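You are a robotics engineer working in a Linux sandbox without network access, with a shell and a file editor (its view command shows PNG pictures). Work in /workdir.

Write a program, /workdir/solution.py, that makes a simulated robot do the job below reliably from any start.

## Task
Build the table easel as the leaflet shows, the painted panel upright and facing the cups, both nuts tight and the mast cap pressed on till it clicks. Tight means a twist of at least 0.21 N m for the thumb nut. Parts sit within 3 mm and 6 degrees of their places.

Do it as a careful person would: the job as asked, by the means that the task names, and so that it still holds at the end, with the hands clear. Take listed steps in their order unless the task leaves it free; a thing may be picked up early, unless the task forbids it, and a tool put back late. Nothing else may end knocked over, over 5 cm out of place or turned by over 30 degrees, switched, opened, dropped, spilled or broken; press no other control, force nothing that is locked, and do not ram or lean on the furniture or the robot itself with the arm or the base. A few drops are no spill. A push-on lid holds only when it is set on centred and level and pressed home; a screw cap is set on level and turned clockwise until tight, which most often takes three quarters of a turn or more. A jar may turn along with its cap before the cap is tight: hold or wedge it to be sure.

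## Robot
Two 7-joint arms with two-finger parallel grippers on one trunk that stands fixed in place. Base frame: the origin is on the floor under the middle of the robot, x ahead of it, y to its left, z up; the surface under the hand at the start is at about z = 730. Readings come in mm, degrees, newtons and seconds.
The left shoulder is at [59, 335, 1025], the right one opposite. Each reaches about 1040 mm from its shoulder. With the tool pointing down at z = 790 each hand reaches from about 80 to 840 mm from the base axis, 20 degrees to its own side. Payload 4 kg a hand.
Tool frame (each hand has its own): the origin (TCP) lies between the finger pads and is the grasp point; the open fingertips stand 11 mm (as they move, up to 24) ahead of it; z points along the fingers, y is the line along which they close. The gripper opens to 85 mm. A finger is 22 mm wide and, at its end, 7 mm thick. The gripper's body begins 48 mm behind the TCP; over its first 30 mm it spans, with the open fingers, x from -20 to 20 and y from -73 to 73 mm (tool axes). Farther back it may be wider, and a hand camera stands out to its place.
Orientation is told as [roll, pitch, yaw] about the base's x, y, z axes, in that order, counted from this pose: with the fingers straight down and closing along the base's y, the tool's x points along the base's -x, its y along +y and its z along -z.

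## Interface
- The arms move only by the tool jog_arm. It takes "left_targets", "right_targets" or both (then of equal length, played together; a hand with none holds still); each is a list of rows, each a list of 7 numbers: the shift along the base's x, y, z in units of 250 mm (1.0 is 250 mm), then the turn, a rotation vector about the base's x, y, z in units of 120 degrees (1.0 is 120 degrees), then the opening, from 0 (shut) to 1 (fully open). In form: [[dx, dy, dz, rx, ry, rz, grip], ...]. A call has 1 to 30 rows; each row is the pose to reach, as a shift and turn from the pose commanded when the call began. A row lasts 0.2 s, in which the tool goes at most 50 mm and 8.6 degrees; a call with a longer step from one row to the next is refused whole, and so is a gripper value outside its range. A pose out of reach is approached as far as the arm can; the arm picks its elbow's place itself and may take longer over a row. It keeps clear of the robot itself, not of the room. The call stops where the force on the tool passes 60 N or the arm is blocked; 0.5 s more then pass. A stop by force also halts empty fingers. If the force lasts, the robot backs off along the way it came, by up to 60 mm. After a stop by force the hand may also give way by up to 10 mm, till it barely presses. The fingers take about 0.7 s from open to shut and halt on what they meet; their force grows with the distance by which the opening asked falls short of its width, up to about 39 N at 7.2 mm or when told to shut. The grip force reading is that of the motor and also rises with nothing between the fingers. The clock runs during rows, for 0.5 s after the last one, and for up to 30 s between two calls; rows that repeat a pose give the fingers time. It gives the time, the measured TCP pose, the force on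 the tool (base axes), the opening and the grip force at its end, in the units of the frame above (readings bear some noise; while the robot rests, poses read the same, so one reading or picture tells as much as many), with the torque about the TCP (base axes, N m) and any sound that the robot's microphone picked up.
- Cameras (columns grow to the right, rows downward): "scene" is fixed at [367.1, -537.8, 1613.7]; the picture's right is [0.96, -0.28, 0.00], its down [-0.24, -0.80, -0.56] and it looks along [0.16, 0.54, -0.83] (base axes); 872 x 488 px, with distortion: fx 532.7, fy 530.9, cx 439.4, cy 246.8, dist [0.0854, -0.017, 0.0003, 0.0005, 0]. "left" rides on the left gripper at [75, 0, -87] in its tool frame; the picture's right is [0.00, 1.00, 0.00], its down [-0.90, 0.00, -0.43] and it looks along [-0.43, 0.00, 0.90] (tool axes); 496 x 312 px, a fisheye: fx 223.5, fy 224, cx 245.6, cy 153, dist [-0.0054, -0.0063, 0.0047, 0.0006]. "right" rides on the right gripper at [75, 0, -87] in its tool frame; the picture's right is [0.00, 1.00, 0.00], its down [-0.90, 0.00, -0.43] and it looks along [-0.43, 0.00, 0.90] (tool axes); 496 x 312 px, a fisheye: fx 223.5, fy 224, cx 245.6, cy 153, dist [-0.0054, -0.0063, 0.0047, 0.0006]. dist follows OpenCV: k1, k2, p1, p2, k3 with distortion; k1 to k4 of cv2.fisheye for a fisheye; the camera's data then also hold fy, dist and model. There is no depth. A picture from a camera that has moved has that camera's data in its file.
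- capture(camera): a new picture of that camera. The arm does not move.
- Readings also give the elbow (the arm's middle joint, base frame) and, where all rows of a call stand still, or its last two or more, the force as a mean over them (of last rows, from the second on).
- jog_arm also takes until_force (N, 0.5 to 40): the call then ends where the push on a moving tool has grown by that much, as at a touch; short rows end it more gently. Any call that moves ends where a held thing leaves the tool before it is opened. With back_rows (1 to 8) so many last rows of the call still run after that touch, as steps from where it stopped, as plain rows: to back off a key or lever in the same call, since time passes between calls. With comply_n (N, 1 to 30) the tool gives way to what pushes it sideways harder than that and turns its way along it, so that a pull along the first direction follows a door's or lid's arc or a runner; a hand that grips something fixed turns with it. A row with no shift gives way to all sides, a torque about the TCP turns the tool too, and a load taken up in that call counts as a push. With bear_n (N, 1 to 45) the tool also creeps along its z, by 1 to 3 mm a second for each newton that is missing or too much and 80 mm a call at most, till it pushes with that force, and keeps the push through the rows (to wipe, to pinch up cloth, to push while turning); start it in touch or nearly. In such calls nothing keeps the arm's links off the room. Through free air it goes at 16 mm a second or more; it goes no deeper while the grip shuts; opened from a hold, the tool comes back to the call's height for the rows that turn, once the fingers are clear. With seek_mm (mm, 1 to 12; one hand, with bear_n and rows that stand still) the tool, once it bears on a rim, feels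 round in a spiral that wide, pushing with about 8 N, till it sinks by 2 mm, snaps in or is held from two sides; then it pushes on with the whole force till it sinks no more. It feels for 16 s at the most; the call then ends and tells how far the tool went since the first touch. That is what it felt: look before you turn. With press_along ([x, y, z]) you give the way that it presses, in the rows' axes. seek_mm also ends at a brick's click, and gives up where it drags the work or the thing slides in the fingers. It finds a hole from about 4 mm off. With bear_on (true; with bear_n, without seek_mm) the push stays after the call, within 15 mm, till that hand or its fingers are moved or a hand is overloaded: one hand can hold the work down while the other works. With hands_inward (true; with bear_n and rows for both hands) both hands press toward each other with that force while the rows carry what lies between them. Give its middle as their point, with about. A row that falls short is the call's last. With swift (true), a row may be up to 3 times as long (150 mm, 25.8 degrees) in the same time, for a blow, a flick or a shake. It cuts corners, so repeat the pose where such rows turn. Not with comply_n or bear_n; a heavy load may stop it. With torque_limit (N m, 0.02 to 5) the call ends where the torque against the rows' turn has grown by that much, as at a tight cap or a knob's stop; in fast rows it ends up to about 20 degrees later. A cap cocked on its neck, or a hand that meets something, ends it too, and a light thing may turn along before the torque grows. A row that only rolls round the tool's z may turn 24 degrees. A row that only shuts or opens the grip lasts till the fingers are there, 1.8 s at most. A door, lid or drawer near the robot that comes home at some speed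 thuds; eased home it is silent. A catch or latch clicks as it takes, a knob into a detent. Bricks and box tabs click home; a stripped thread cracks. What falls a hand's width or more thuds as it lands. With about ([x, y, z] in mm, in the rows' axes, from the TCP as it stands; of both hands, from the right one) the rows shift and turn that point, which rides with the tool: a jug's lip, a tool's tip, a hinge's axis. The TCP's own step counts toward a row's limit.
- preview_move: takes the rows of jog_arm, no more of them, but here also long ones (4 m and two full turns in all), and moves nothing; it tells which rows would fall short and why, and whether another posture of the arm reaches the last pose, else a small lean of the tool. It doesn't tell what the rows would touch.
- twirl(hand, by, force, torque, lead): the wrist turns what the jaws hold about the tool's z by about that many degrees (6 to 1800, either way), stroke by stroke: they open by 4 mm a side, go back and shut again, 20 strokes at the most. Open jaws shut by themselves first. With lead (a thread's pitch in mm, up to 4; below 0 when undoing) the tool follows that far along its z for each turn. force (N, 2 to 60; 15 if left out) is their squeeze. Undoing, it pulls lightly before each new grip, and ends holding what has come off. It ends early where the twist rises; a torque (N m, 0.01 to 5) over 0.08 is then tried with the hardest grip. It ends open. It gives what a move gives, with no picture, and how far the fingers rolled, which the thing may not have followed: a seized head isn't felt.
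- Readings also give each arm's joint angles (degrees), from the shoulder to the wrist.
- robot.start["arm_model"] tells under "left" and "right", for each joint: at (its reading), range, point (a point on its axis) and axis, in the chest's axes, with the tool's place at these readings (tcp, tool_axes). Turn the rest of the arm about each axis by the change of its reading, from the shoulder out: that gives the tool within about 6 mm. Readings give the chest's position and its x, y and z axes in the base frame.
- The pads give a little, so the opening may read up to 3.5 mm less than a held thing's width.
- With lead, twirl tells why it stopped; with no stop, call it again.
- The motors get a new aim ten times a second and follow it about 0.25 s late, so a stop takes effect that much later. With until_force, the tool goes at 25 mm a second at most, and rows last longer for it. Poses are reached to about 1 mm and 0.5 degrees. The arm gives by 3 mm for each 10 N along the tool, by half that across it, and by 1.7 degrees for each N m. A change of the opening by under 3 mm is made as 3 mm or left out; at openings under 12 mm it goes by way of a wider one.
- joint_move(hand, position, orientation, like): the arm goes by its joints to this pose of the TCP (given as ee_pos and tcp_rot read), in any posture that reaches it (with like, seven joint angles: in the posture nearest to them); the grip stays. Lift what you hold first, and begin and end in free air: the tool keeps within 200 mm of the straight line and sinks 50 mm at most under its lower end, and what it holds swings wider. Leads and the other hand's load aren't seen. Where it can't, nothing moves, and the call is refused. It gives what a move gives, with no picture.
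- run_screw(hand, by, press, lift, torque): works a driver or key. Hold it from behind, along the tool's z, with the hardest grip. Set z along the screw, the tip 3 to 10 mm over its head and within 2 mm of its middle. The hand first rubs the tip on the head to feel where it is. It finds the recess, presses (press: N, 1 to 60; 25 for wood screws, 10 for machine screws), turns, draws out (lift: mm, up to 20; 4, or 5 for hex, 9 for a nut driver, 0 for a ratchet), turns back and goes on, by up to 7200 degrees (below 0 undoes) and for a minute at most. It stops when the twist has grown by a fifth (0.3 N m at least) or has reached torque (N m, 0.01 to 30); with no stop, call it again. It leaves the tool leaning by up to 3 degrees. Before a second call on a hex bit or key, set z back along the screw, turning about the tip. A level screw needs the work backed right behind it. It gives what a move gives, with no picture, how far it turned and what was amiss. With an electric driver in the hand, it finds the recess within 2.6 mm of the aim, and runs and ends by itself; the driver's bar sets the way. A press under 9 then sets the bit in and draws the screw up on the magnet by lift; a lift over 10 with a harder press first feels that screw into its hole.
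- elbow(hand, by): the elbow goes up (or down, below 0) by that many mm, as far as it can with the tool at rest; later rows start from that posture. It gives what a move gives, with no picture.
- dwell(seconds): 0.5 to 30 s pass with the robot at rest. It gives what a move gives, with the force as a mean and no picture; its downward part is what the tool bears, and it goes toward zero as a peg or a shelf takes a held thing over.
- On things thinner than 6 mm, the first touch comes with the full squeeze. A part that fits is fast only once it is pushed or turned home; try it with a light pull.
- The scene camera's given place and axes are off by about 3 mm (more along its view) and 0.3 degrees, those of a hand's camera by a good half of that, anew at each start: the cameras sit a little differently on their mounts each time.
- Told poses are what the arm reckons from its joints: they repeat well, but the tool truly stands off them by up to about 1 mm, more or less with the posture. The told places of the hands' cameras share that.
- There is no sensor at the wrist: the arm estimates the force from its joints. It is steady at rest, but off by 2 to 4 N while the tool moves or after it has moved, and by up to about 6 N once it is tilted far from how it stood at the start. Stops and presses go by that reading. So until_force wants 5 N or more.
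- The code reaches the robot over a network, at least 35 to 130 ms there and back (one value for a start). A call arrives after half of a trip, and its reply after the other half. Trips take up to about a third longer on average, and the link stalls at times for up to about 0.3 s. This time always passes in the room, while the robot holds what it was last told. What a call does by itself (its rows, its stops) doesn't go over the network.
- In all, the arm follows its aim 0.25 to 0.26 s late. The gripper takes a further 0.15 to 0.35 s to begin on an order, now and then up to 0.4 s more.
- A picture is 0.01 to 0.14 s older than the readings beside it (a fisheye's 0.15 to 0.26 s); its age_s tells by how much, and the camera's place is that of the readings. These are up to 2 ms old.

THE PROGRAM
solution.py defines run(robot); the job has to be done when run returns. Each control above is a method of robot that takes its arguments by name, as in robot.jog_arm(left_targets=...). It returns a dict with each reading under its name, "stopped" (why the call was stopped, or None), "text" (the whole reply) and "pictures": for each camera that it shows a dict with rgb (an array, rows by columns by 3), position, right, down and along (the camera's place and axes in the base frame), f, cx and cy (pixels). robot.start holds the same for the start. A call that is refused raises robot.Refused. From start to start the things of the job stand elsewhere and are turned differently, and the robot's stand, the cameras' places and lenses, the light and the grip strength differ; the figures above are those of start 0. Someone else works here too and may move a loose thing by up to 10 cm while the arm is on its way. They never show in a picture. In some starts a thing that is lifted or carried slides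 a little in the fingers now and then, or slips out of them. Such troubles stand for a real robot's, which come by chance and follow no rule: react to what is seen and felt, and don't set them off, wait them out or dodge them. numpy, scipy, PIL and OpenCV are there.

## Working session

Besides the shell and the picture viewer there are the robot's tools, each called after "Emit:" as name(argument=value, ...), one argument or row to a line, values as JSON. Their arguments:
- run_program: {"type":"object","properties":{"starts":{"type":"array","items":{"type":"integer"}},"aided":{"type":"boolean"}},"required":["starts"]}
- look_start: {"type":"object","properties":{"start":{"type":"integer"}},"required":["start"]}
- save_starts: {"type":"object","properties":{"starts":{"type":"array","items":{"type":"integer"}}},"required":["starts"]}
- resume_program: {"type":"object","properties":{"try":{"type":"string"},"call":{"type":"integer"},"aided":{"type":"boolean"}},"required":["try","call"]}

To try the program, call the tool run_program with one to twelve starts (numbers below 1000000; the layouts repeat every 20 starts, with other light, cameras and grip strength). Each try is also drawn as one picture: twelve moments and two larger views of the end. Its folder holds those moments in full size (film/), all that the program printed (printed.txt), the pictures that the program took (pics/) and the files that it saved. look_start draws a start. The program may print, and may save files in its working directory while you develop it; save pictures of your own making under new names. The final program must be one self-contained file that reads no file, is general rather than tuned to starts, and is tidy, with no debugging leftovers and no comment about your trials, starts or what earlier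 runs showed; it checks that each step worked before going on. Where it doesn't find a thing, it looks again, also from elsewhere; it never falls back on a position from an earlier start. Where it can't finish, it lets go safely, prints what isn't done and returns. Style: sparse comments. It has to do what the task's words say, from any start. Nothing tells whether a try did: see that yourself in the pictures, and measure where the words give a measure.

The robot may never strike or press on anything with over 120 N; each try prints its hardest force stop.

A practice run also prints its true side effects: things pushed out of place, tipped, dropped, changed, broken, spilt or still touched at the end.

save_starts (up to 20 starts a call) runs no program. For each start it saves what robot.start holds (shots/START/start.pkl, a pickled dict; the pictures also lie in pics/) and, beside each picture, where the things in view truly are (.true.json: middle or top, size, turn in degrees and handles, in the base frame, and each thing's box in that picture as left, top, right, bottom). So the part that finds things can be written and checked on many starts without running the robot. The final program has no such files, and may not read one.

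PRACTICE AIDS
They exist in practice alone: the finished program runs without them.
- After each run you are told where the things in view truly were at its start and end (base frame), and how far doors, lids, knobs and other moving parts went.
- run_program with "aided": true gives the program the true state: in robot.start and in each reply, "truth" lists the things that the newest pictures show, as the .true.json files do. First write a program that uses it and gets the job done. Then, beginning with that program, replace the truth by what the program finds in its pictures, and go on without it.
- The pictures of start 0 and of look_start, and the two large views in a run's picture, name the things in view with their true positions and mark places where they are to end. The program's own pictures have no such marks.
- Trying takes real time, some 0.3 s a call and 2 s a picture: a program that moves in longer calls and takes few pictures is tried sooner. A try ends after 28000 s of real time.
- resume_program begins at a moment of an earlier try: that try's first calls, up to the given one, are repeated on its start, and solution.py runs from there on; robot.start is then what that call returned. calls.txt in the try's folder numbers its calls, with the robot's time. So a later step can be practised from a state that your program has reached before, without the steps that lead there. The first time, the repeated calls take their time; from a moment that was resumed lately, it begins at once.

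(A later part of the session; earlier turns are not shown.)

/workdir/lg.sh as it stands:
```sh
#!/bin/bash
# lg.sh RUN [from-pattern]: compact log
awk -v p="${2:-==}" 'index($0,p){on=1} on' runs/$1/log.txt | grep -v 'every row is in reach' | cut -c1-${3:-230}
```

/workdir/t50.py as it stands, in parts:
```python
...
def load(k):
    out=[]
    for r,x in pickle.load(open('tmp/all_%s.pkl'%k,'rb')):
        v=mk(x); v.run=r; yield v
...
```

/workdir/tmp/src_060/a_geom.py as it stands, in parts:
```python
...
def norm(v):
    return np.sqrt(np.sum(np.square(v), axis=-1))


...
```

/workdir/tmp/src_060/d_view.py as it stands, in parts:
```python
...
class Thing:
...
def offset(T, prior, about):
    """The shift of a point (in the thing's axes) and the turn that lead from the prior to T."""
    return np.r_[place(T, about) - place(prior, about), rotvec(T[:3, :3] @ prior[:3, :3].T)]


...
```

```bash
cd /workdir && sed -n 560,808p src/i_job.py
```

```text
                top, sunk = min(top, site.depth(arm.thing.T)), site.depth(arm.thing.T) - top
                log('   peck %.1f %.1f sunk %.1f' % (centre + y, (arm.thing.T[:3, 3] - site.entry[:3, 3]) @ site.entry[:3, 1], sunk), arm.force, arm.moment)  # dev
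                if sunk > 3.8:
                    return shift
                # One post is in and now leans along with the ledge.
                if sunk > 1.5 and not second:
                    centre += y
                    break

    def angle_in(self, arm, step, aside):
        """Dips a corner past the rim, draws it against the walls and straightens the part. Tells whether it is in."""
        site, thing = self.site(*step), arm.thing

        def tool(depth, shift):
            return site.before(-depth, aside + shift) @ inv(arm.hold)

        def tilted(depth, shift):
            return shifted(tool(0, shift), site.way * depth)

        def creep(*poses, **options):
            return self.jog({arm: chain([arm.aim, *poses], 1.5, 2)}, True, **options)

        self.move(arm, tool(-4, site.aside))
        self.move(arm, tool(-2, site.aside))
        self.feel(arm, tilted(6, site.aside), 7 if thing.kind == 'ledge' else 5, .7)
        log('   landed', bool(self.reply['stopped']), '%.1f' % site.depth(thing.T), '%.1f' % site.depth(arm.aim @ arm.hold), arm.force, arm.moment)  # dev
        shift = self.peck(arm, site, tilted) if thing.kind == 'ledge' else site.aside
        if shift is None:
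            return False
        past = site.past + site.entry[:3, 1] * (site.entry[:3, 1] @ shift) * (thing.kind == 'ledge')
        arm.hold = inv(arm.at) @ shifted(thing.T, site.way * (DIPS[thing.kind] - site.depth(thing.T)))
        depth = DIPS[thing.kind] * .62
        creep(tilted(depth, shift), tilted(depth, past))
        log('   drawn %.1f' % site.depth(thing.T), arm.force, arm.moment)  # dev
        if thing.kind == 'ledge':
            creep(*[tool(d, past - site.past * k) for d, k in ((5, 0), (6, 0), (9, .3), (12, .7))], until_force=9)
        else:
            creep(shifted(tool(3.5, past), site.way * (depth - 3)), tool(7, past / 2), until_force=7)
        view = self.look(arm)
        self.follow_load(arm, view, .5 if thing.kind == 'ledge' else 3.)
        ends = [site.depth(shifted(thing.T, thing.T[:3, 1] * s * POST * (thing.kind == 'ledge'))) for s in SIDES]
        self.note('angled', [view], [thing], bool(self.reply['stopped']), np.array(ends), arm.force, arm.moment)  # dev
        if min(ends) > (7 if thing.kind == 'ledge' else 4):
            self.follow_easel([view])
            return True

    def examined(self, thing):
        doubtful = thing.fallen or thing.kind in ('nut', 'cap', 'cup') or not levelled(thing, self.things)
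        if doubtful and not thing.checked and thing.kind != 'panel':
            self.inspect(thing, 1 if thing.T[2, 2] > .98 and not thing.fallen else 2)
        thing.checked = True
        return thing

    def persist(self, action, choose):
        """Repeats an action till it tells that it is done, and finds the chosen part again if it goes astray."""
        for _ in range(8):
            thing = choose()
            try:
                self.unwind()
                if action(self.examined(thing)):
                    return
            except Astray:
                for arm in self.arms:
                    if arm.thing:
                        self.escape(arm)
                self.recover(thing)
            except (Blocked, Reversed):
                log('blocked')  # dev
                self.leave()
        raise Failed(f'the {thing.kind} could not be put in place')

    def spare(self, action, *arguments):
        """Carries out a finishing touch, whose failure does not end the job."""
        try:
            self.unwind()
            action(*arguments)
        except Blocked as reason:
            self.faults.append(str(reason))
            self.leave()

    def fit(self, step):
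        def choose():
            if step in self.fitted:
                return self.fitted[step]
            if not self.loose(step[0]):
                missing = Thing(step[0], self.mat.T)
                missing.fallen = True
                self.recover(missing)
            final = self.site(*step).final
            return min(self.loose(step[0]), key=lambda t: norm(t.middle - final[:3, 3]) - 100 * (t.T[:3, 2] @ final[:3, 2]))

        def attempt(thing):
            if step in self.fitted:
                return True
            if thing.kind == 'ledge':
                self.check_pegs()
            track = self.site(*step).track
            way = plan(self.arms, self.room(None, thing), thing, track)
            if not way:
                for arm in self.arms:
                    self.park(arm, np.abs(arm.q - arm.home).max() > .15)
                way = plan(self.arms, self.room(None, thing), thing, track, 120 if thing.kind == 'panel' else 40)
            if not way and thing.kind == 'washer':
                way = plan(self.arms, self.room(None, thing), thing, track, options=pinches(thing))
            if not way:
                self.restage(thing, track)
                return False
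            log('plan', step, describe(way, thing.T, track[-1]))  # dev
            self.take(thing, way)
            self.heard = ''
            try:
                self.insert(way.arm, step)
                self.engage(way.arm, step)
            except Astray:
                # A part that slips out at its very place may well stay there, if a little behind the hand.
                if not self.site(*step).meets(thing):
                    raise
                log('   slipped in place %.1f' % self.site(*step).depth(thing.T))  # dev
                thing.T = shifted(thing.T, -self.site(*step).way * 6)
            except Misfit:
                log('misfit')  # dev
                self.retreat(way.arm, step)
                self.put_back(way.arm)
                self.inspect(thing, 1)
                self.review()
                return False
            self.finish(way.arm, step)
            return step in self.fitted

        self.persist(attempt, choose)
        if step[0] == 'peg' and self.proud(step[1]) > 3:
            self.spare(self.reseat, step[1])
        if step[0] == 'nut':
            self.persist(lambda nut: self.tighten(nut, self.fitted['upright', step[1]]), choose)
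            # The last twist turns the whole easel a little.
            with contextlib.suppress(Blocked):
                self.review()
        if step[0] == 'cap' and 'snap' not in self.heard:
            self.persist(self.press, choose)

    def see_pegs(self):
        """Measures the pegs that are to bear the ledge, and gives the picture."""
        pegs, busy = [self.fitted['peg', side] for side in SIDES], sum(arm.side for arm in self.arms if arm.thing)
        for distance, rise in ((250, 1), (280, .3), (330, 1)) if busy else ((200, 1), (250, 1)):
            view = self.vantage(place(self.base.T, [-50, 0, 25]), distance, side=unit(Z * rise - X - Y * busy / 2))
            if view and self.follow_easel([view], pegs):
                self.note('pegs', [view], pegs, unit(view.T[:3, 3] - self.base.T[:3, 3]), [self.proud(s) for s in SIDES])  # dev
                return view

    def check_pegs(self):
        """Makes sure that the pegs which are to bear the ledge have stayed in."""
        view = self.see_pegs()
        for side in SIDES if view else ():
            if not self.vouch(('peg', side), view) or self.proud(side) > 5:
                self.fit(('peg', side))
                self.redone.discard(('ledge', 0))

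    def lower_ledge(self, arm, site):
        """The ledge shakes the posts on its way down. If that has cost it a peg, it is lifted off again."""
        self.slide_home(arm, Site('ledge', site.entry, site.final, site.guides, rest=45), 0.)
        view = None
        with contextlib.suppress(Blocked):
            view = self.see_pegs()
        with contextlib.suppress(Blocked):
            self.park(self.other(arm))
        if view and min(merit(self.fitted['peg', side], [view], self.things) for side in SIDES) < .12:
            self.redone.add(('ledge', 0))
            for T in (site.before(-18), shifted(site.before(-12), Z * 16)):
                self.push(arm, T @ inv(arm.hold), 12, 5)
                log('   lifted', site.depth(arm.thing.T), arm.force)  # dev
            raise Misfit

    def engage(self, arm, step):
        """Starts a nut on its thread, or the cap on its pin, before it is let go."""
        if step[0] == 'nut':
            self.turn(arm, arm.thing, 90)
        if step[0] == 'cap' and 'snap' not in self.heard:
            self.feel(arm, shifted(arm.aim, -Z * 7), 10, 1.5)
            log('   pushed', self.site(*step).short(arm.thing), arm.force)  # dev

    def finish(self, arm, step):
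        thing, kind = arm.thing, step[0]
        try:
            self.let_go(arm, self.site(*step))
        finally:
            thing.T = shifted(self.site(*step).final, -Z * 3 * (kind == 'washer'))
            self.fitted[step] = thing
        view = self.look(arm)
        was = thing.T  # dev
        self.follow_easel([view], [thing])
        self.note('done', [view], [thing], offset(thing.T, was, thing.shape.middle).round(1))  # dev
        if self.vouch(step, view) and kind == 'cup':
            self.check_cup(step, [view])

    def check_cup(self, step, views):
        """A cup that stands on its head, or has stuck aslant on the rim, counts as loose again."""
        cup = self.fitted[step]
        if openness(cup, views) < .9:
            views += filter(None, [self.vantage(cup.middle, 170, side=unit(Z - X * .5))])
        log('   open %.2f' % openness(cup, views))  # dev
        if openness(cup, views) < 0 or step not in self.redone and gap(cup.T, self.site(*step).final)[0] > 2.2:
            log('   redo', gap(cup.T, self.site(*step).final))  # dev
            self.redone.add(step)
            del self.fitted[step]
            self.inspect(cup, 2)

    def vouch(self, step, view):
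        """Whether a fitted part is in its place. If it is not, it is looked for and counts as loose again."""
        thing = self.fitted[step]
        if not self.present(thing, view):
            # A part that turns up nowhere else is merely hard to see.
            with contextlib.suppress(Lost):
                due, thing.fallen = thing.T, True
                self.recover(thing)
                if norm(thing.middle - place(due, thing.shape.middle)) < 4:
                    thing.T = due
                else:
                    del self.fitted[step]
        return step in self.fitted

    def present(self, thing, view):
        """Whether a picture, with up to two more from elsewhere, shows a fitted part in its place."""
        views = [view]
        while merit(thing, views, self.things) < .25:
            view = len(views) < 3 and self.vantage(thing.middle, 120 + thing.shape.radius, views)
            if not view:
                return len(views) < 2
            views.append(view)
            self.follow_easel(views, [thing])
            self.note('again', [view], [thing], merit(thing, views, self.things))  # dev
        return True

    def shove(self, arm, peg, site):
        """Pushes a peg that has just been let go home with the shut fingers, and as much farther as the easel yields."""
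        room, beyond = Room([peg]), GIVE[site.guides[0].kind]
        back = next(d for d in np.arange(0, 40, .5) if room.admits(hand_balls(3), [shifted(arm.aim, -site.way * d)], .5))
        touch = shifted(arm.aim, -site.way * back)
        self.move(arm, shifted(touch, -site.way * 6))
        self.jaws(arm, 3)
        self.push(arm, shifted(touch, site.way * (site.way @ (site.final[:3, 3] - peg.T[:3, 3]) + beyond)), 8, 2)
        log('   shoved', back, bool(self.reply['stopped']), gap(touch, arm.at), arm.force)  # dev
        self.move(arm, shifted(arm.aim, -site.way * 10))

    def proud(self, side):
        """How far a fitted peg was last seen to stand out of its seat."""
        site = self.site('peg', side)
        return site.way @ (site.final[:3, 3] - self.fitted['peg', side].T[:3, 3])

    def reseat(self, side):
```

```bash
cd /workdir && grep -n -A32 "def inspect" src/h_rig.py; bash lg.sh 060_start186 "." 190 | sed -n 1,130p | grep -v "^.*shown" | tail -95
```

```text
326:    def inspect(self, thing, count):
327-        """Fits a thing's pose to new close pictures from several sides, and to one more if it fits them poorly."""
328-        views, earlier, others = [], best_views(thing, thing.views, self.things, 2), [t for t in self.things if t is not thing]
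329-        for more in (count, 1):
330-            for view in filter(None, (self.vantage(thing.middle, 130 + thing.shape.radius, views) for _ in range(more))):
331-                views.append(view)
332-                seen = Thing(thing.kind, thing.T)
333-                refine(seen, [view], others, (6, 4, 3, 2), doubt(3., 3.))
334-                if merit(seen, [view], others) < .2:
335-                    self.note('gone', [view], [thing])  # dev
336-                    raise Astray
337-            thing.views = views + earlier
338-            polish(thing, thing.views, self.things, thing.fallen)
339-            self.note('inspect', views, [thing])  # dev
340-            if not views or merit(thing, views, others) > .55:
341-                break
342-        for end in sorted(np.outer(SIDES, thing.T[:3, 2]), key=lambda axis: axis @ (X - 2 * Z)) if thing.kind == 'cup' else ():
343-            if openness(thing, views) < .6:
344-                views += filter(None, [self.vantage(thing.middle + end * 10, 160, side=unit(end + Z * .5))])
345-                polish(thing, views or earlier, self.things, thing.fallen)
346-                self.note('inspect', views, [thing], 'open %.2f' % openness(thing, views))  # dev
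347-
348-    def recover(self, thing):
349-        """Finds a thing again that has been moved or has fallen."""
350-        others = [t for t in self.things if t is not thing]
351-        # One that has not fallen may still stand about where it stood.
352-        self.things = others + [Thing(thing.kind, thing.T)] * bool(not thing.fallen or thing.kind == 'panel' and thing.T[2, 3] < MAT + 50)
353-        last = thing.middle * [1, 1, 0] + Z * MAT if thing.fallen else thing.middle
354-        everywhere = [place(self.mat.T, [x, y, 0]) for x, y in ((-120, 300), (150, 350), (150, 0), (150, -350), (-120, -300), (-150, 0))]
355-        views, hints = [], []
356-        try:
357-            for spots in ([last, last], [last], sorted(everywhere, key=lambda p: norm(p - last))[:3], everywhere):
358-                for spot in hints + spots:
restage upright left w20 [ 0.  0. 80.] c6.0 (z[ 0.  0. -1.] x[-1.  0. -0.] s446) (z[ 0. -0. -1.] x[ 0. -1.  0.] s389) [34 34]
111 take #[17] upright m0.83 [ 0.4 -0.2  0.  -0.   0.1  0. ]
   grip 19.8 20 [ 0.36 -0.16 -0.1  -0.09  0.03 -0.02] [ 0.36 -0.16 -0.  ]
120 stage #[19] upright m0.83
127 inspect #[20] upright m0.75
plan ('upright', 1) left w20 [ 0.  0. 80.] c6.4 (z[ 0.  -0.8 -0.6] x[ 0.  -0.6  0.8] s412) (z[ 0.6  0.  -0.8] x[-0.8 -0.  -0.6] s364) [34 34]
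130 take #[21] upright m0.85 [-0.4  1.1 -0.1  0.1 -0.   0.2]
   grip 19.8 20 [ 0.12  0.18 -0.45 -0.1   0.01  0.02] [ 0.12  0.28 -0.55]
140 sight #[23] upright m0.80 base m0.83 hold [ 0.2  0.   0.6 -0.  -0.3  0. ] site [-0.2 -0.1  0.1  0.  -0.  -0. ]
142 sight #[24] upright m0.75 base m0.80 hold [ 0.2 -0.  -0.4  0.   0.3 -0. ] site [ 0.7  0.   0.   0.  -0.  -0.2]
   home False left 0.9 off [ 0.4  0.2 -0. ] [-1.8  0.2  2.5] [ 0.3  -0.03  0.12]
150 done #[25] upright m0.85 [ 0.8  0.1  0.  -0.   0.1 -0.1]
== ('peg', -1) t=150.1 cpu=84 mem=174
   unwound left [ -1.  18.  34.  77. -11.  88. 154.] [-43.  20. -28.  75.   9.  88. 136.] 3.7s (0.14142135623726126, 0.14142134726121763)
plan ('peg', -1) right w15.2 [  0.   0. -12.] c14.4 (z[ 0.3  0.  -1. ] x[-1.  -0.  -0.3] s360) (z[ 0.3 -0.5 -0.8] x[-1.  -0.1 -0.2] s608) [29. 29.]
161 take #[26] peg m0.57 [-0.8  1.  -0.1  0.   0.1 -0.4]
   grip 16.0 15.2 [-0.47  0.71  0.4   0.18  0.18  0.12] [-0.07 -0.39  0.3 ]
169 sight #[28] peg m0.72 upright m0.57 hold [ 0.3 -0.2  0.3  0.1  0.2  0.3] site [-1.5  1.3 -0.7 -0.4 -0.2 -0.8]
171 sight #[29] peg m0.67 upright m0.51 hold [-0.   0.  -0.  -0.  -0.1 -0.1] site [-0.3  0.1  0.3 -0.1  0.  -0.2]
175 probe #[30] peg m0.68 upright m0.16 False depth 9.2/11.0 yield 5.3 [-3.1 -0.2  1.2]
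   moved base 130 226 584 10 [ 2.2 -0.5 -0.  -0.  -0.   0.9]
176 sight #[31] peg m0.62 upright m0.50 hold [-0.2  0.  -0.2  0.  -0.3  0. ] site [ 3.7 -0.6  0.1 -0.   0.   0.9]
180 probe #[32] peg m0.57 upright m0.05 False depth 9.0/11.0 yield 4.7 [-4.5 -0.1  1.5]
   moved base 146 228 584 9 [ 1.9 -0.3 -0.  -0.  -0.   0.8]
182 sight #[33] peg m0.56 upright m0.49 hold [ 0.1 -0.   0.1 -0.   0.  -0. ] site [ 3.2 -0.4  0.   0.  -0.   1. ]
185 probe #[34] peg m0.57 upright m0.16 False depth 9.8/11.0 yield 5.6 [-3.3  0.2  1.1]
   moved base 20 227 573 5 [ 2.1 -0.5 -0.  -0.  -0.   1.2]
187 sight #[35] peg m0.69 upright m0.43 hold [ 0.3 -0.   0.3  0.   0.4  0. ] site [ 3.9 -0.7 -0.   0.  -0.   1.1]
191 probe #[36] peg m0.66 upright m0.16 False depth 10.4/11.0 yield 6.7 [-2.6  0.   1.7]
   moved base -5 230 570 4 [ 2.8 -0.9 -0.  -0.  -0.   1.4]
193 sight #[37] peg m0.68 upright m0.54 hold [ 0.1  0.   0.1 -0.   0.1 -0.1] site [ 5.  -0.8  0.  -0.1  0.   1.4]
196 probe #[38] peg m0.64 upright m0.08 False depth 10.1/11.0 yield 6.2 [-2.6 -0.8  1.6]
   moved base -4 212 576 3 [ 2.7 -0.2 -0.  -0.  -0.   1.3]
198 sight #[39] peg m0.66 upright m0.52 hold [-0.1 -0.  -0.1  0.  -0.2  0.1] site [ 4.6 -0.1 -0.  -0.1 -0.   1.2]
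misfit
202 stage #[40] peg m0.64
209 inspect #[41] peg m0.68
223 review #[42, 43] base m0.78 upright m0.69 upright m0.65
plan ('peg', -1) right w15.2 [  0.   0. -12.] c14.4 (z[ 0.3  0.  -1. ] x[-1.   0.  -0.3] s351) (z[ 0.2  0.5 -0.8] x[-1.   0.  -0.2] s452) [29. 29.]
235 take #[44] peg m0.61 [-1.3  0.4 -0.2  0.   1.6 -0.1]
   grip 15.7 15.2 [-0.23  0.11 -0.15 -0.1   0.13  0.03] [-0.23  0.21 -0.25]
   moved base 328 504 1032 50 [2.9 5.9 0.1 0.  0.  0.2]
   moved upright 33 48 99 16 [ 3.8 -2.   0.   0.6  2.1  0. ]
244 sight #[46] peg m0.63 upright m0.71 hold [ 0.1 -0.2  0.2  0.   0.4  0.1] site [5.1 4.5 1.6 0.8 2.2 0. ]
   moved upright 56 69 168 33 [ 5.  -2.8 -0.2  1.   2.7 -0.6]
246 sight #[47] peg m0.56 upright m0.58 hold [-0.1 -0.  -0.1  0.  -0.3  0.1] site [ 0.4  0.3  0.2  0.3  0.6 -0.7]
   miss [-1.19 -0.31  0.33  0.   -0.12 -0.01]
249 probe #[48] peg m0.53 upright m0.20 False depth 9.2/11.0 yield 11.8 [-1.4  0.7  3.8]
251 sight #[49] peg m0.53 upright m0.14 hold [-0.   0.1  0.  -0.  -0.  -0.1] site [-1.2  0.  -1.6 -0.6 -2.6  0.4]
255 probe #[50] peg m0.51 upright m0.28 False depth 9.6/11.0 yield 9.2 [-2.2 -0.5  0. ]
257 no easel #[51] base m0.21
misfit
260 stage #[52] peg m0.64
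267 inspect #[53] peg m0.71
   moved base -61 646 1903 4 [ 4.5 -7.1  0.   0.  -0.   3.8]
281 review #[54, 55] base m0.76 upright m0.59 upright m0.69
   unwound left [-44.  20. -28.  75.   9.  87. 136.] [-44.  20. -28.  75.   9.  87. 136.] 0.8s (0.6000000000000417, 0.22360677504447465)
   unwound right [-62.  29. -65.  74.  26.  92. 121.] [-43.  20. -29.  75.   9.  88. 136.] 2.4s (0.6557438524302105, 0.36055500081615016)
restage peg left w15.2 [ 0.  0. -9.] c13.1 (z[ 0.1  0.  -1. ] x[-1.  -0.  -0.1] s584) (z[-0.1 -0.  -1. ] x[-1.   0.   0.1] s453) [29. 29.]
300 take #[56] peg m0.46 [ 0.5 -1.5  0.   0.2  1.8 -0.6]
   grip 15.4 15.2 [ 0.24 -0.17  0.05 -0.04  0.23  0.04] [ 0.14 -0.17  0.05]
309 stage #[58] peg m0.47
316 inspect #[59] peg m0.74
plan ('peg', -1) right w15.2 [  0.   0. -12.] c14.4 (z[ 0.3  0.  -1. ] x[-1.  -0.  -0.3] s332) (z[ 0.2  0.5 -0.8] x[-1.  -0.  -0.2] s474) [29. 29.]
   miss [ 0.87 -0.65  0.58  0.1   0.13 -0.09]
322 take #[60] peg m0.52 [-0.7  0.8 -0.1 -0.   0.1  0.2]
   grip 15.7 15.2 [ 0.16  0.8   0.37  0.39 -0.22  0.36] [ 0.46 -0.3  -0.13]
   moved base 261 454 1049 47 [ 3.2  6.2  0.1  0.  -0.   0.1]
   moved upright 20 30 76 23 [ 4.1 -2.4  0.   1.   2.3  1.4]
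331 sight #[62] peg m0.55 upright m0.65 hold [ 0.6 -0.1  0.5 -0.   0.3 -0.1] site [5.9 4.1 1.6 1.1 2.4 1.7]
   moved upright 42 58 159 42 [ 5.6 -2.3 -0.2  0.6  2.9  0.8]
332 sight #[63] peg m0.54 upright m0.57 hold [ 0.   0.  -0.  -0.  -0.1 -0. ] site [ 0.2  0.4  0.1 -0.4  0.6 -0.6]
336 probe #[64] peg m0.50 upright m0.15 False depth 8.8/11.0 yield 10.1 [-3.4  2.2  1.5]
338 sight #[65] peg m0.56 upright m0.30 hold [ 0.1 -0.   0.1 -0.   0.1 -0. ] site [-1.6  1.2 -1.6 -0.3 -2.7 -0.8]
342 probe #[66] peg m0.50 upright m0.37 False depth 9.3/11.0 yield 8.5 [-2.8 -0.2 -0.5]
344 sight #[67] peg m0.55 upright m0.14 hold [-0.  -0.1 -0.1  0.  -0.2  0.1] site [ 0.7  1.4  0.2  0.   0.  -0.6]
348 probe #[68] peg m0.47 upright m0.21 False depth 8.6/11.0 yield 7.6 [-4.3 -0.2  0.7]
   slip? 0.50 0.60 [-1.3  0.2 -0.7  0.  -0.2 -0.2]
   moved base 128 276 1048 4 [ 4.8 -0.6  0.   0.   0.   3. ]
   moved upright -7 16 68 0 [ 4.6 -4.4 -0.   2.   2.4  1.9]
349 sight #[69] peg m0.45 upright m0.41 hold [ 0.4  0.1  0.3 -0.   0.2 -0. ] site [11.8 -3.5  0.9  1.8  2.1  5.4]
353 probe #[70] peg m0.44 upright m0.15 False depth 9.8/11.0 yield 10.5 [-2.9  0.5 -0.9]
   slip? 0.78 0.56 [-1.  -0.5  0.2  0.1 -0.6 -0.4]
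355 sight #[71] peg m0.49 upright m0.22 hold [ 0.  -0.1 -0.   0.  -0.1 -0. ] site [-1.5  3.1 -1.2 -1.8 -2.2 -2.2]
359 probe #[72] peg m0.42 upright m0.10 False depth 9.9/11.0 yield 7.9 [-2.6 -2.3  2.4]
360 no easel #[73] base m0.19
misfit
   slip? 0.72 0.50 [-0.2 -0.1 -0.4  0.  -0.6 -0.1]
364 stage #[74] peg m0.57
371 inspect #[75] peg m0.68
   moved base -15 546 1791 16 [ 2.6 -7.9  0.  -0.   0.   3.5]
385 review #[76, 77] base m0.62 upright m0.55 upright m0.64
plan ('peg', -1) right w15.2 [  0.   0. -12.] c14.4 (z[ 0.1  0.  -1. ] x[-1.  -0.  -0.1] s374) (z[ 0.1  0.5 -0.8] x[-1.  -0.1 -0.2] s513) [29. 29.]
397 take #[78] peg m0.59 [-0.  -0.3  0.   0.   0.   0.2]
   grip 15.7 15.2 [ 0.29  0.36 -0.12  0.1   0.13  0.17] [ 0.19  0.36 -0.32]
```

```bash
cd /workdir && grep -n -B1 -A12 "'peg'" src/g_plan.py | sed -n 1,120p; grep -n "peg" src/c_parts.py; cat t90.py; cat exp_sidle.py; cat trial.py; ls tries 2>/dev/null | tail -3; ls
```

```text
8-    'mast': ([(Y, 22), (X, 14)], [(0, 0, 32), (0, 0, 42)], (-3, -1, 2, 5)),
9:    'peg': ([(X, 15.2)], [(0, 0, -9), (0, 0, -12)], (2.5, 4, 6)),
10-    'ledge': ([(X, 50)], [(-7, y, 10) for y in (0, -11, 11, -23, 23)], (-2, 1, 7)),
11-    'rail': ([(X, 26), (Z, 22)], [(0, y, 11) for y in (0, -25, 25, -45, 45)], (2, 8)),
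12-    'washer': ([(X, 22)], [(0, 0, 2)], (1.5, 3.5, 5)),
13-    'nut': ([(X, 26.7)], [(0, 0, 8.5), (0, 0, 11)], (1, 3, 6)),
14-    'cap': ([(X, 21)], [(0, 0, 7), (0, 0, 10)], (1, 3, 5)),
15-    'cup': ([(X, 38)], [(0, 0, 18), (0, 0, 25)], (4, 8)),
16-    'panel': ([(X, 4)], [(0, y, z) for y in (-46, -36, 36, 46) for z in (138, 120)], (8,)),
17-    'clamp': ([(Y, 40), (X, 52)], [(-12, 0, 6), (-18, 0, 6)], (-1, 2, 5)),
18-}
19-PAD = grid((-9.5, 10), (-36, -1), 1.5, 0.).reshape(-1, 3)[:, [0, 2, 1]]
20-
21-
16:    'peg': Shape('brown', [rod(7.6, -13.4, -.5), rod(3.8, -.5, 26.2)], dome=(26.2, 3.8), step=2., rough=.5),
54:    'peg': ([LYING], [LEVEL], 360),
70:ROUND = ('peg', 'washer', 'nut', 'cap', 'cup')
71:KIT = {'panel': 1, 'ledge': 1, 'upright': 2, 'rail': 1, 'mast': 1, 'clamp': 1, 'peg': 3, 'cap': 1, 'nut': 2, 'washer': 2, 'cup': 2}
from nv import *
ims=[]; S=210
for run,nums in (('060_start186',(28,29,30,31,32,34,36,38,47,48,63,64,81,82)),('059_start166',())):
    V=notes(run)
    if not nums: nums=[v.number for v in V if v.tag in('sight','probe') and v.focus[0].kind=='peg'][1:3]
    for n in nums:
        v=pick(V,n); t=[x for x in v.focus if x.kind=='peg'][0]; (x,y),=v.project(place(t.T,[[0,0,24]])); r=26
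        im=cv2.resize(cv2.getRectSubPix(v.rgb,(2*r,2*r),(float(x),float(y))),(S,S),interpolation=cv2.INTER_CUBIC)[...,::-1].copy()
        im=(255*(im/255)**.6).astype(np.uint8)
        for g in v.focus:
            pts=place(g.T,[[0,0,26.2]]) if g is t else place(g.T,[[-10,0,32]])
            (u,w),=v.project(pts); cv2.circle(im,(int((u-x+r)*S/2/r),int((w-y+r)*S/2/r)),2,(0,255,0) if g is t else (0,0,255),-1)
        cv2.putText(im,'%s %d %s'%(run[-3:],n,v.tag),(3,15),0,.5,(0,255,255),1); ims.append(im)
C=8
while len(ims)%C: ims.append(ims[0]*0)
cv2.imwrite('tmp/b.png',np.vstack([np.hstack(ims[i:i+C]) for i in range(0,len(ims),C)]))
import pickle
_init0=Builder.__init__
class _P:
    def __init__(s,r,st): s._r=r; s.start=st
    def __getattr__(s,k): return getattr(s._r,k)
def _init(s,robot):
    _init0(s,_P(robot,pickle.load(open('/workdir/shots/147/start.pkl','rb'))))
    _load(s,'/workdir/runs/054_start133/states.pkl',('cup',1)); s.read(robot.start)
    cup=s.loose('cup')[0]; cup.T=s.site('cup',1).final; s.fitted['cup',1]=cup
    for a in s.arms: a.aim,a.grip,a.trail,a.mount=a.at,max(a.opening,3),[a.at],Mount()
Builder.__init__=_init
def _b(s):
    log('t0',[np.degrees(a.q).round() for a in s.arms])
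    s.park(s.arms[1]); s.review()
Builder.build=_b
G=globals(); G['G']=G; exec(open('/workdir/devrun.py').read(), G)
n=_START.get(round(robot.start['left_ee_pos'][0],1))
log('start',n)
__pycache__
all10.sh
all13.sh
anom.sh
base.py
build.sh
chaos.py
dev.py
devrun.py
e1.py
ed.py
endv.py
ex1.py
ex2.py
ex3.py
exhelp.py
exp_corner.py
exp_cup.py
exp_lift.py
exp_nut.py
exp_park.py
exp_peg.py
exp_pop.py
exp_pop2.py
exp_sidle.py
exp_washer.py
kin.py
lg.sh
log.txt
lost.py
mont.py
nv.py
pics
raw.py
rect.py
runs
shots
show.sh
showall.sh
solution.py
src
st.py
start0
t1.py
t10.py
t11.py
t12.py
t13.py
t14.py
t15.py
t2.py
t20.py
t21.py
t22.py
t23.py
t24.py
t25.py
t26.py
t27.py
t28.py
t29.py
t3.py
t30.py
t31.py
t32.py
t33.py
t34.py
t35.py
t4.py
t40.py
t41.py
t42.py
t43.py
t44.py
t45.py
t46.py
t47.py
t48.py
t49.py
t5.py
t50.py
t51.py
t52.py
t53.py
t54.py
t55.py
t56.py
t57.py
t6.py
t60.py
t61.py
t7.py
t70.py
t71.py
t72.py
t73.py
t8.py
t80.py
t81.py
t82.py
t83.py
t84.py
t85.py
t86.py
t87.py
t88.py
t89.py
t9.py
t90.py
t91.py
tmp
trial.py
trial_chaos.py
truth.py
unused.py
```

```bash
cd /workdir && bash lg.sh 060_start186 "." 200 | sed -n 1,36p; grep -n -i "mount" src/*.py | head -30
```

```text
mat 0.77 [490.  55. 736.]
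base 0.84 [525.61  55.07 754.97]
leaflet 0.88 [796.61  37.07 858.24]
panel (0.73, 0.55, 598, -244, 818, 3, True)
ledge (0.77, 0.92, 375, 55, 756, 0, True)
upright (0.68, 0.86, 502, 296, 751, 89, True) (0.7, 0.82, 502, 239, 751, 90, True)
rail (0.74, 0.92, 490, 359, 752, 0, True)
mast (0.72, 0.77, 412, 427, 748, 89, True)
clamp (0.67, 0.7, 374, 497, 743, 27, True)
peg (0.67, 0.6, 454, -177, 749, 90, True) (0.64, 0.59, 454, -125, 749, 90, True) (0.6, 0.53, 437, -229, 749, 89, True)
cap (0.74, 0.83, 621, 470, 752, 0, True)
nut (0.76, 0.82, 352, -227, 748, 0, True) (0.51, 0.74, 390, -273, 748, 0, True)
washer (0.66, 0.6, 365, -135, 751, 0, True) (0.62, 0.52, 365, -185, 751, 0, True)
cup (0.54, 0.92, 552, -315, 758, 0, True) (0.57, 0.91, 459, -304, 758, 0, True) (0.4, 0.58, 416, 92, 803, 92, False)
block (0.48, 0.96, 522, 426, 747, 0, True) (0.25, 0.51, 463, -49, 773, 0, False)
11 survey #[0, 1, 2, 3, 4, 5, 6, 7, 8, 9, 10, 11]
== ('upright', -1) t=11.0 cpu=38 mem=174
plan ('upright', -1) left w20 [ 0.  0. 80.] c6.5 (z[-0.4 -0.  -0.9] x[-0.9  0.   0.4] s576) (z[ 0.9 -0.  -0.4] x[-0.4  0.  -0.9] s422) [34 34]
45 take #[12] upright m0.84 [ 0.5 -0.5  0.  -0.  -0.2  0. ]
   grip 19.8 20 [ 0.26 -0.4  -0.24  0.01 -0.    0.06] [ 0.26 -0.4  -0.44]
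55 sight #[14] upright m0.75 base m0.82 hold [ 0.2  0.1  0.6 -0.  -0.3  0. ] site [-0.9 -0.2 -0.1  0.   0.  -0.1]
   slip? 0.57 0.71 [ 1.  -0.  -2.5 -0.   0.2 -0. ]
   moved upright 153 196 322 7 [ 1.1  0.1 -2.9 -0.  -0.1 -0. ]
57 sight #[15] upright m0.84 base m0.78 hold [ 2.1 -0.1  1.6  0.   0.2 -0. ] site [-0.4 -0.1  0.1  0.   0.  -0. ]
   home False left 0.3 off [ 0.7  0.  -0. ] [ 1.  -1.3  1.6] [0.01 0.11 0.35]
65 done #[16] upright m0.82 [ 0.5 -0.5  0.   0.1  0.2  0.1]
== ('upright', 1) t=64.9 cpu=41 mem=174
   unwound left [-43.  19. -27.  75.   8.  87. 136.] [-43.  19. -27.  75.   9.  87. 136.] 0.8s (0.4123105625617909, 0.28284264067846715)
   unwound right [-52.  22. -43.  75.  15.  88. 131.] [-43.  20. -29.  75.  10.  88. 136.] 1.4s (0.424264068712025, 0.29999999999809657)
restage upright left w20 [ 0.  0. 80.] c6.0 (z[ 0.  0. -1.] x[-1.  0. -0.] s446) (z[ 0. -0. -1.] x[ 0. -1.  0.] s389) [34 34]
111 take #[17] upright m0.83 [ 0.4 -0.2  0.  -0.   0.1  0. ]
   grip 19.8 20 [ 0.36 -0.16 -0.1  -0.09  0.03 -0.02] [ 0.36 -0.16 -0.  ]
120 stage #[19] upright m0.83
127 inspect #[20] upright m0.75
plan ('upright', 1) left w20 [ 0.  0. 80.] c6.4 (z[ 0.  -0.8 -0.6] x[ 0.  -0.6  0.8] s412) (z[ 0.6  0.  -0.8] x[-0.8 -0.  -0.6] s364) [34 34]
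130 take #[21] upright m0.85 [-0.4  1.1 -0.1  0.1 -0.   0.2]
src/d_view.py:60:    """A hand camera's picture. The mount is its correction, which all its pictures share."""
src/d_view.py:62:    def __init__(self, picture, tool, width, mount):
src/d_view.py:68:        self.tool, self.width, self.mount = tool, width, mount
src/d_view.py:76:        return self.told @ self.mount.error
src/d_view.py:96:        points, greys = self.mount.patch, self.mount.greys
src/d_view.py:152:class Mount:
src/d_view.py:238:    """Fits the things' poses and the cameras' mounts together."""
src/d_view.py:239:    mounts = list({id(v.mount): v.mount for v in views}.values())
src/d_view.py:242:    n = 6 * (len(things) + len(mounts))
src/d_view.py:246:        known += [(m.error, np.eye(4), np.zeros(3), doubt(1.5, .2)) for m in mounts]
src/d_view.py:253:            k = np.r_[6 * i + np.arange(6), 6 * (len(things) + mounts.index(view.mount)) + np.arange(6)]
src/d_view.py:261:                link, k = -np.kron(np.eye(2), view.told[:3, :3]), 6 * (len(things) + mounts.index(view.mount)) + np.arange(6)
src/d_view.py:267:        for mount, d in zip(mounts, delta[len(things):]):
src/d_view.py:268:            mount.error = nudged(mount.error, d, mount.error[:3, 3])
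src/f_arm.py:99:        self.mount = Mount()
src/h_rig.py:226:        view = View(picture, arm.at, arm.opening, arm.mount)
src/h_rig.py:264:        self.views = [View(self.robot.start['pictures'][a.name], a.at, a.opening, a.mount) for a in self.arms]
src/h_rig.py:286:            arm.mount.patch = place(self.mat.T, grid((-160, 160), (-425, 425), 14, 0.).reshape(-1, 3))
src/h_rig.py:384:            for v in views: pickle.dump(dict(tag=tag, n=getattr(v, 'number', -1), png=cv2.imencode('.png', v.rgb)[1], cam=(v.focal, v.centre, v.bend, v.told, v.mount.error, v.grey), tool=v.tool, width=v.width, truth=getattr(v, 'truth', None), before=getattr(v, 'before', None), things=[(t.kind, t.T, t in things) for t in self.things]), f)  # dev
```

```bash
cd /workdir && cat nv.py; cat devrun.py; cat raw.py
```

```text
# helpers to replay the notes of a run
from dev import *
class N: pass
def notes(run):
    out=[]; M={}
    with open('/workdir/runs/%s/notes.pkl'%run,'rb') as f:
        while True:
            try: d=pickle.load(f)
            except EOFError: break
            focal,centre,bend,told,err,grey=d['cam']; m=Mount(); m.grey=grey
            pic=dict(rgb=cv2.imdecode(d['png'],1),f=focal[0],fy=focal[1],cx=centre[0],cy=centre[1],dist=bend,position=told[:3,3],right=told[:3,0],down=told[:3,1],along=told[:3,2])
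            v=View(pic,d['tool'],d['width'],m); m.error=err; m.grey=v.grey=grey; v.truth=d['truth']; v.number=d['n']; v.tag=d['tag']; v.before=d.get('before')
            v.things=[Thing(k,T) for k,T,_ in d['things']]; v.focus=[t for t,x in zip(v.things,d['things']) if x[2]]
            out.append(v)
    return out
def pick(V,n): return [v for v in V if v.number==n][-1]
def show(run,nums,size=560,pad=25,extra=()):
    V=notes(run); ims=[]
    for n in nums:
        v=pick(V,n); im=draw(v,v.focus+[t for t in v.things if t.kind in extra],crop=v.focus[:1],others=v.things,pad=pad,size=size).copy()
        cv2.putText(im,'%d %s'%(n,v.tag),(3,15),0,.5,(255,255,255),1); ims.append(im)
    sheet(ims)
if __name__=='__main__':
    show(sys.argv[1],list(map(int,sys.argv[2].split(','))),*map(int,sys.argv[3:]))
# exec'd at the beginning of run() in dev builds: state dumps, tracebacks
import pickle as _pk, traceback as _tb, time as _tm, resource as _rs
_START={485.8:0,510.0:1,478.2:2,537.3:3,444.1:4,489.9:5,482.6:6,493.1:7,509.9:8,453.8:9,454.6:10,449.4:11,433.2:12,487.6:13,523.0:14,486.1:15,501.3:16,517.5:18,483.2:19}
def _dump(b,tag):
    st=dict(t=b.reply['t'],things=[(t.kind,t.T,t.checked,t.fallen) for t in b.things],fitted={k:b.things.index(t) for k,t in b.fitted.items() if t in b.things},
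        arms=[(a.aim,a.grip,a.mount.error,a.mount.greys,a.mount.patch) for a in b.arms],shots=getattr(b,'shots',-1))
    with open('states.pkl','ab') as f: _pk.dump((tag,st),f)
def _load(b,path,tag):
    with open(path,'rb') as f:
        while True:
            k,st=_pk.load(f)
            if k==tag: break
    b.things=[]
    for kind,T,c,fa in st['things']:
        t=Thing(kind,T); t.checked,t.fallen=c,fa; b.things.append(t)
    b.fitted={k:b.things[i] for k,i in st['fitted'].items()}; b.mat,b.base=b.things[:2]
    for a,(aim,g,e,grey,patch) in zip(b.arms,st['arms']): a.aim,a.grip,a.mount.error,a.mount.greys,a.mount.patch=aim,g,e,(grey if isinstance(grey,list) else [grey]*6),patch
    b.shots=st['shots']
_fit0=Builder.fit
def _fit(s,step):
    _dump(s,step); log('== %s t=%.1f cpu=%.0f mem=%d'%(step,s.reply['t'],_tm.process_time(),_rs.getrusage(0).ru_maxrss/1024)); return _fit0(s,step)
Builder.fit=_fit
_build0=Builder.build
def _build(s):
    try: return _build0(s)
    except Failed: raise
    except Exception: log(_tb.format_exc()); raise Failed('crash')
Builder.build=_build
# raw.py RUN:n,n .. : plain crops round the focus thing -> tmp/a.png
from nv import *
S=int(os.environ.get('S',200)); C=int(os.environ.get('C',8)); ims=[]
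for a in sys.argv[1:]:
    run,nums=a.split(':'); V=notes(run)
    for n in map(int,nums.split(',')):
        v=pick(V,n); t=(v.focus or pick(V,n+2).focus)[0]; (x,y),=v.project(t.middle[None]); r=int(t.shape.radius*float(os.environ.get('R',1.6))*224/norm(t.middle-v.T[:3,3]))
        im=cv2.resize(cv2.getRectSubPix(v.rgb,(2*r,2*r),(float(x),float(y))),(S,S),interpolation=cv2.INTER_CUBIC)[...,::-1].copy()
        (u,w),=v.project(place(t.T,[[0,0,t.shape.hull[:,2].max()]])); cv2.circle(im,(int((u-x+r)*S/2/r),int((w-y+r)*S/2/r)),2,(0,255,0),-1)
        cv2.putText(im,'%s %d %s'%(run[-2:],n,v.tag),(3,15),0,.5,(0,0,255),1); ims.append(im)
while len(ims)%C: ims.append(ims[0]*0)
cv2.imwrite('tmp/a.png',np.vstack([np.hstack(ims[i:i+C]) for i in range(0,len(ims),C)]))
```

Emit:
save_starts(
  starts=[186,176],
)

```text
shots/186: start.pkl, pics/000_scene.true.json, pics/000_right.true.json, pics/000_left.true.json
shots/176: start.pkl, pics/000_scene.true.json, pics/000_right.true.json, pics/000_left.true.json
```

```bash
cd /workdir && cat > t92.py <<'E'
from nv import *
import glob
for run in sorted(glob.glob('runs/060_*'))+sorted(glob.glob('runs/059_*')):
    with open(run+'/states.pkl','rb') as f: k,st=pickle.load(f)
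    print(run[-3:],*[offset(a[2],np.eye(4),np.zeros(3)).round(2) for a in st['arms']])
E
python t92.py; S=400 python nv.py 060_start186 28,29,30,46,47,48 400 60
```

```text
176 [ 0.51 -2.49  6.8   0.14 -0.02  0.18] [-0.97 -0.86  3.9  -0.19  0.04 -0.09]
177 [ 1.29 -1.03 -3.06  0.11 -0.05 -0.19] [ 0.21 -1.45  2.44 -0.21 -0.13 -0.05]
178 [ 0.72 -0.14  2.18 -0.01 -0.09 -0.19] [-0.37 -1.19 -2.24 -0.18 -0.06 -0.06]
179 [-0.25 -0.94 -2.9  -0.25  0.17  0.03] [ 1.14  0.28 -3.92 -0.04 -0.12 -0.09]
180 [ 1.49 -2.03  1.66  0.05  0.11  0.03] [-0.32  0.9   3.24 -0.09 -0.2   0.05]
181 [ 1.67  0.21  2.31 -0.01  0.01 -0.05] [-0.84  1.54 -0.87 -0.07  0.11 -0.21]
182 [ 0.23 -0.06  2.7  -0.16 -0.02 -0.07] [-0.6   0.38  0.47 -0.15 -0.04 -0.06]
183 [-0.46  0.77  1.52  0.01 -0.08  0.16] [-0.3   0.9  -0.19 -0.22 -0.08 -0.01]
184 [ 1.41  1.5   2.39 -0.24  0.11  0.02] [-0.11 -2.12 -5.29 -0.02  0.03  0.15]
185 [ 1.86 -0.3   0.96 -0.23 -0.11  0.01] [-0.81 -0.71  0.66 -0.16 -0.06 -0.17]
186 [ 1.89 -0.24  0.11 -0.01  0.13 -0.21] [ 1.26  1.49  3.43  0.31 -0.49 -0.01]
187 [-0.77  0.18  1.96 -0.14  0.12  0.05] [ 1.42 -1.28 -1.08 -0.38  0.08 -0.28]
164 [ 1.08 -0.26 -0.01 -0.18  0.34 -0.22] [ 0.06 -0.06 -0.92 -0.04  0.15  0.  ]
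165 [ 1.75 -0.73 -0.88  0.02 -0.   -0.01] [ 0.13 -0.91 -2.34 -0.05  0.03  0.14]
166 [ 1.71  2.15 -1.19 -0.16 -0.   -0.08] [ 1.11  0.03 -1.28 -0.02  0.08  0.11]
167 [ 0.55 -0.62  0.33 -0.16  0.03  0.05] [ 1.17  0.67  1.29  0.03  0.13 -0.1 ]
168 [ 0.73 -0.04  2.93 -0.14 -0.14 -0.14] [ 0.46  0.39 -0.83 -0.15 -0.09  0.23]
169 [ 2.01  0.28  0.92 -0.24  0.06 -0.27] [ 0.59 -1.23 -0.94 -0.19  0.26 -0.04]
170 [ 0.01 -0.39 -1.09 -0.19 -0.08  0.12] [ 1.64  0.47 -1.74 -0.17 -0.08  0.13]
171 [ 2.35 -1.74 -3.73 -0.07  0.17 -0.22] [ 0.09 -1.59 -3.66  0.03 -0.01 -0.1 ]
172 [ 2.09 -0.17  2.58 -0.18 -0.   -0.24] [-0.09 -1.03 -1.49 -0.3   0.04  0.08]
173 [ 0.43  0.55 -1.94 -0.23  0.22 -0.12] [ 0.19 -1.14  1.71 -0.04 -0.18 -0.09]
174 [-0.03 -1.68  3.39 -0.04  0.16  0.05] [ 0.03 -0.92  0.51 -0.25  0.25 -0.  ]
175 [ 1.05  0.08 -0.86 -0.15  0.14  0.35] [-0.23 -0.74 -3.38 -0.02 -0.02 -0.06]
```

```bash
cd /workdir && cat > t93.py <<'E'
from nv import *
import json,glob
for n in sys.argv[1:]:
    tr={}
    for c in ('scene','left','right'):
        j=json.load(open(f'shots/{n}/pics/000_{c}.true.json'))
        for t in (j if isinstance(j,list) else j.get('things',j)): tr[t['name']]=t
    with open(f'runs/060_start{n}/states.pkl','rb') as f: k,st=pickle.load(f)
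    T=[Thing(k,T) for k,T,_,_ in st['things']]
    for name,t in tr.items():
        p=np.array(t.get('middle',t.get('top')))
        b=min(T,key=lambda x:norm(x.middle-p)); print(n,name[:22].ljust(22),p,b.kind,(b.middle-p).round(1))
E
python t93.py 186 176; sed -n 150,268p src/d_view.py; sed -n 255,300p src/h_rig.py
```

```text
class Mount:
    """What is known of one camera: how it sits, where it can expect the mat and how that looks to it."""

    def __init__(self):
        self.error, self.greys = np.eye(4), []
        self.patch = grid((380, 700), (-380, 420), 16, MAT).reshape(-1, 3)


class Thing:
    def __init__(self, kind, T):
        self.kind, self.shape, self.T = kind, SHAPES[kind], T
        self.views, self.checked, self.fallen = [], False, False

    @property
    def middle(self):
        return place(self.T, self.shape.middle)

    def outline(self, view, others=()):
        """The part of the shape's outline that the view should show, in the thing's axes."""
        outline = self.shape.outline(place(inv(self.T), view.T[:3, 3]))
        world = place(self.T, outline[0])
        keep = view.shows(view.project(world))
        keep[keep] = view.clear(world[keep], [t for t in others if t is not self])
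        return [column[keep] for column in outline]


def nudged(T, delta, about):
    return shifted(turned(T, delta[3:], about), delta[:3])


def offset(T, prior, about):
    """The shift of a point (in the thing's axes) and the turn that lead from the prior to T."""
    return np.r_[place(T, about) - place(prior, about), rotvec(T[:3, :3] @ prior[:3, :3].T)]


def leverage(arm):
    """Carries a small shift and turn over to a point that lies `arm` away."""
    lever = np.eye(6)
    lever[:3, 3:] = np.radians(cross(np.eye(3), arm)).T
    return lever


def doubt(shift, turn, R=np.eye(3), pivot=np.zeros(3)):
    """Information matrix from standard deviations along and about the axes R, at a pivot beside a thing's middle."""
    link = np.kron(np.eye(2), R.T) @ leverage(pivot)
    return link.T @ np.diag(np.r_[np.broadcast_to(shift, 3), np.broadcast_to(turn, 3)] ** -2.) @ link


def weighted(view, points, across, numbers, about, reach, step, rough):
    """Normal equations for the shift and turn that bring points onto the picture's edges. Each edge may be off as a whole."""
    found, strength, scale = view.edges(points, across, reach)
    weight = ramp(strength, 2.5, 10.5) / (1 + (found / (.3 * reach)) ** 2)
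    weight = np.sqrt(weight * np.minimum(1, scale * step / 4)) / .5
    rows = np.hstack([across, np.radians(cross(points - about, across))]) * scale[:, None]
    rows = np.column_stack([rows, found, np.hypot(rough * scale, .2)]) * weight[:, None]
    sums = np.zeros((numbers.max(initial=0) + 1, 8))
    np.add.at(sums, numbers, rows * rows[:, 7:])
    normal = rows.T @ rows - (sums / (sums[:, 7:] + 1)).T @ sums
    return normal[:6, :6], normal[:6, 6]


def measure(thing, view, outline, reach, about):
    points, across, _, numbers = outline
    if not len(points):
        return np.zeros((6, 6)), np.zeros(6)
    return weighted(view, place(thing.T, points), across @ thing.T[:3, :3].T, numbers, about, reach, thing.shape.step, thing.shape.rough)


def refine(thing, views, others=(), reaches=(6, 4, 3, 2, 1.5), trust=None, prior=None, riders=()):
    """Fits a thing's pose to the pictures. Its riders move with it and count as a part of it."""
    trust = doubt(10., 15.) if trust is None else trust
    prior = thing.T if prior is None else prior
    drawn = None
    for reach in reaches:
        if drawn is None or np.hypot(*gap(drawn, thing.T)) > 4:
            drawn, outlines = thing.T, [(t, v, t.outline(v, others)) for t in (thing, *riders) for v in views]
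        H, g = trust.copy(), -trust @ offset(thing.T, prior, thing.shape.middle)
        for part, view, outline in outlines:
            more, pull = measure(part, view, outline, reach, thing.middle)
            H, g = H + more, g + pull
        delta, about = np.linalg.solve(H, g), thing.middle
        for part in (thing, *riders):
            part.T = nudged(part.T, delta, about)


def calibrate(things, views, trusts, reaches=(4, 3, 2, 1.5)):
    """Fits the things' poses and the cameras' mounts together."""
    mounts = list({id(v.mount): v.mount for v in views}.values())
    priors = [t.T for t in things]
    outlines = [(i, v, t.outline(v, things)) for i, t in enumerate(things) for v in views]
    n = 6 * (len(things) + len(mounts))
    for reach in reaches:
        H, g = np.zeros((n, n)), np.zeros(n)
        known = [(t.T, p, t.shape.middle, k) for t, p, k in zip(things, priors, trusts)]
        known += [(m.error, np.eye(4), np.zeros(3), doubt(1.5, .2)) for m in mounts]
        for i, (T, prior, about, trust) in enumerate(known):
            H[6 * i:6 * i + 6, 6 * i:6 * i + 6] = trust
            g[6 * i:6 * i + 6] = -trust @ offset(T, prior, about)
        for i, view, outline in outlines:
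            more, pull = measure(things[i], view, outline, reach, things[i].middle)
            link = np.hstack([np.eye(6), -leverage(things[i].middle - view.T[:3, 3]) @ np.kron(np.eye(2), view.told[:3, :3])])
            k = np.r_[6 * i + np.arange(6), 6 * (len(things) + mounts.index(view.mount)) + np.arange(6)]
            H[np.ix_(k, k)] += link.T @ more @ link
            g[k] += link.T @ pull
        for view in views:
            if view.width > 84:
                points, across = finger_marks(view.width)
                more, pull = weighted(view, place(view.tool, points), across @ view.tool[:3, :3].T, np.arange(len(points)),
                                      view.T[:3, 3], reach + 2, 1., 0.)
                link, k = -np.kron(np.eye(2), view.told[:3, :3]), 6 * (len(things) + mounts.index(view.mount)) + np.arange(6)
                H[np.ix_(k, k)] += link.T @ more @ link
                g[k] += link.T @ pull
        delta = np.linalg.solve(H, g).reshape(-1, 6)
        for thing, d in zip(things, delta):
            thing.T = nudged(thing.T, d, thing.middle)
        for mount, d in zip(mounts, delta[len(things):]):
            mount.error = nudged(mount.error, d, mount.error[:3, 3])
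                    if self.travel(arm, tool):
                        return self.look(arm)
                    tries -= 1
                    if not tries:
                        break

    # ------------------------------------------------------------ taking stock

    def find_mat(self):
        self.views = [View(self.robot.start['pictures'][a.name], a.at, a.opening, a.mount) for a in self.arms]
        for x in (400, 500, None):
            self.mat = landmark(Chart(self.views, (150, 950), (-650, 750), [], 5.), 'mat', [], np.arange(-8, 9, 2.))
            if self.mat:
                self.things.append(self.mat)
                return
            if x:
                self.jog({a: between(a.aim, pose([x, 230 * a.side, 1120], DOWN)) for a in self.arms})
                for arm in self.arms:
                    self.look(arm)
        raise Failed('the mat was not found')

    def chart(self, views, cell=3., back=330, others=None):
        x, y = self.mat.middle[:2]
        return Chart(views, (x - 270, x + back), (y - 550, y + 570), others or self.things, cell)

    def tune(self):
        calibrate(self.things, self.views, [FLAT if t.kind in LANDMARKS else doubt(3., .5) for t in self.things], (5, 3, 2, 1.5))

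    def survey(self):
        self.find_mat()
        for arm in self.arms:
            arm.mount.patch = place(self.mat.T, grid((-160, 160), (-425, 425), 14, 0.).reshape(-1, 3))
        for x, height, pitch, y in [(-100, 255, 15, y) for y in (0, 160, 320)] + [(0, 270, -5, y) for y in (320, 160, 0)]:
            R = rot(Y * pitch) @ DOWN
            tools = [pose(place(self.mat.T, [x, y + first, height]) - R @ EYE, R) for first in (75, -405)]
            self.jog({arm: between(arm.aim, arm.within_reach(T)) for arm, T in zip(self.arms, tools)})
            for arm in self.arms:
                self.look(arm)
        self.tune()
        self.base = landmark(self.chart(self.views, 5.), 'base', self.things, np.arange(-45, 46, 3.))
        if not self.base:
            raise Failed('the base was not found')
        self.things.append(self.base)
        chart = self.chart(self.views, 4., 450)
        self.things += filter(None, [landmark(chart, 'leaflet', self.things, np.arange(-40, 41, 2.))])
        self.things += search(chart, 'panel', 1, self.things)Traceback (most recent call last):
  File "/workdir/t93.py", line 12, in <module>
    b=min(T,key=lambda x:norm(x.middle-p)); print(n,name[:22].ljust(22),p,b.kind,(b.middle-p).round(1))
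  File "/workdir/t93.py", line 12, in <lambda>
    b=min(T,key=lambda x:norm(x.middle-p)); print(n,name[:22].ljust(22),p,b.kind,(b.middle-p).round(1))
                              ~~~~~~~~^~
TypeError: unsupported operand type(s) for -: 'float' and 'NoneType'
```

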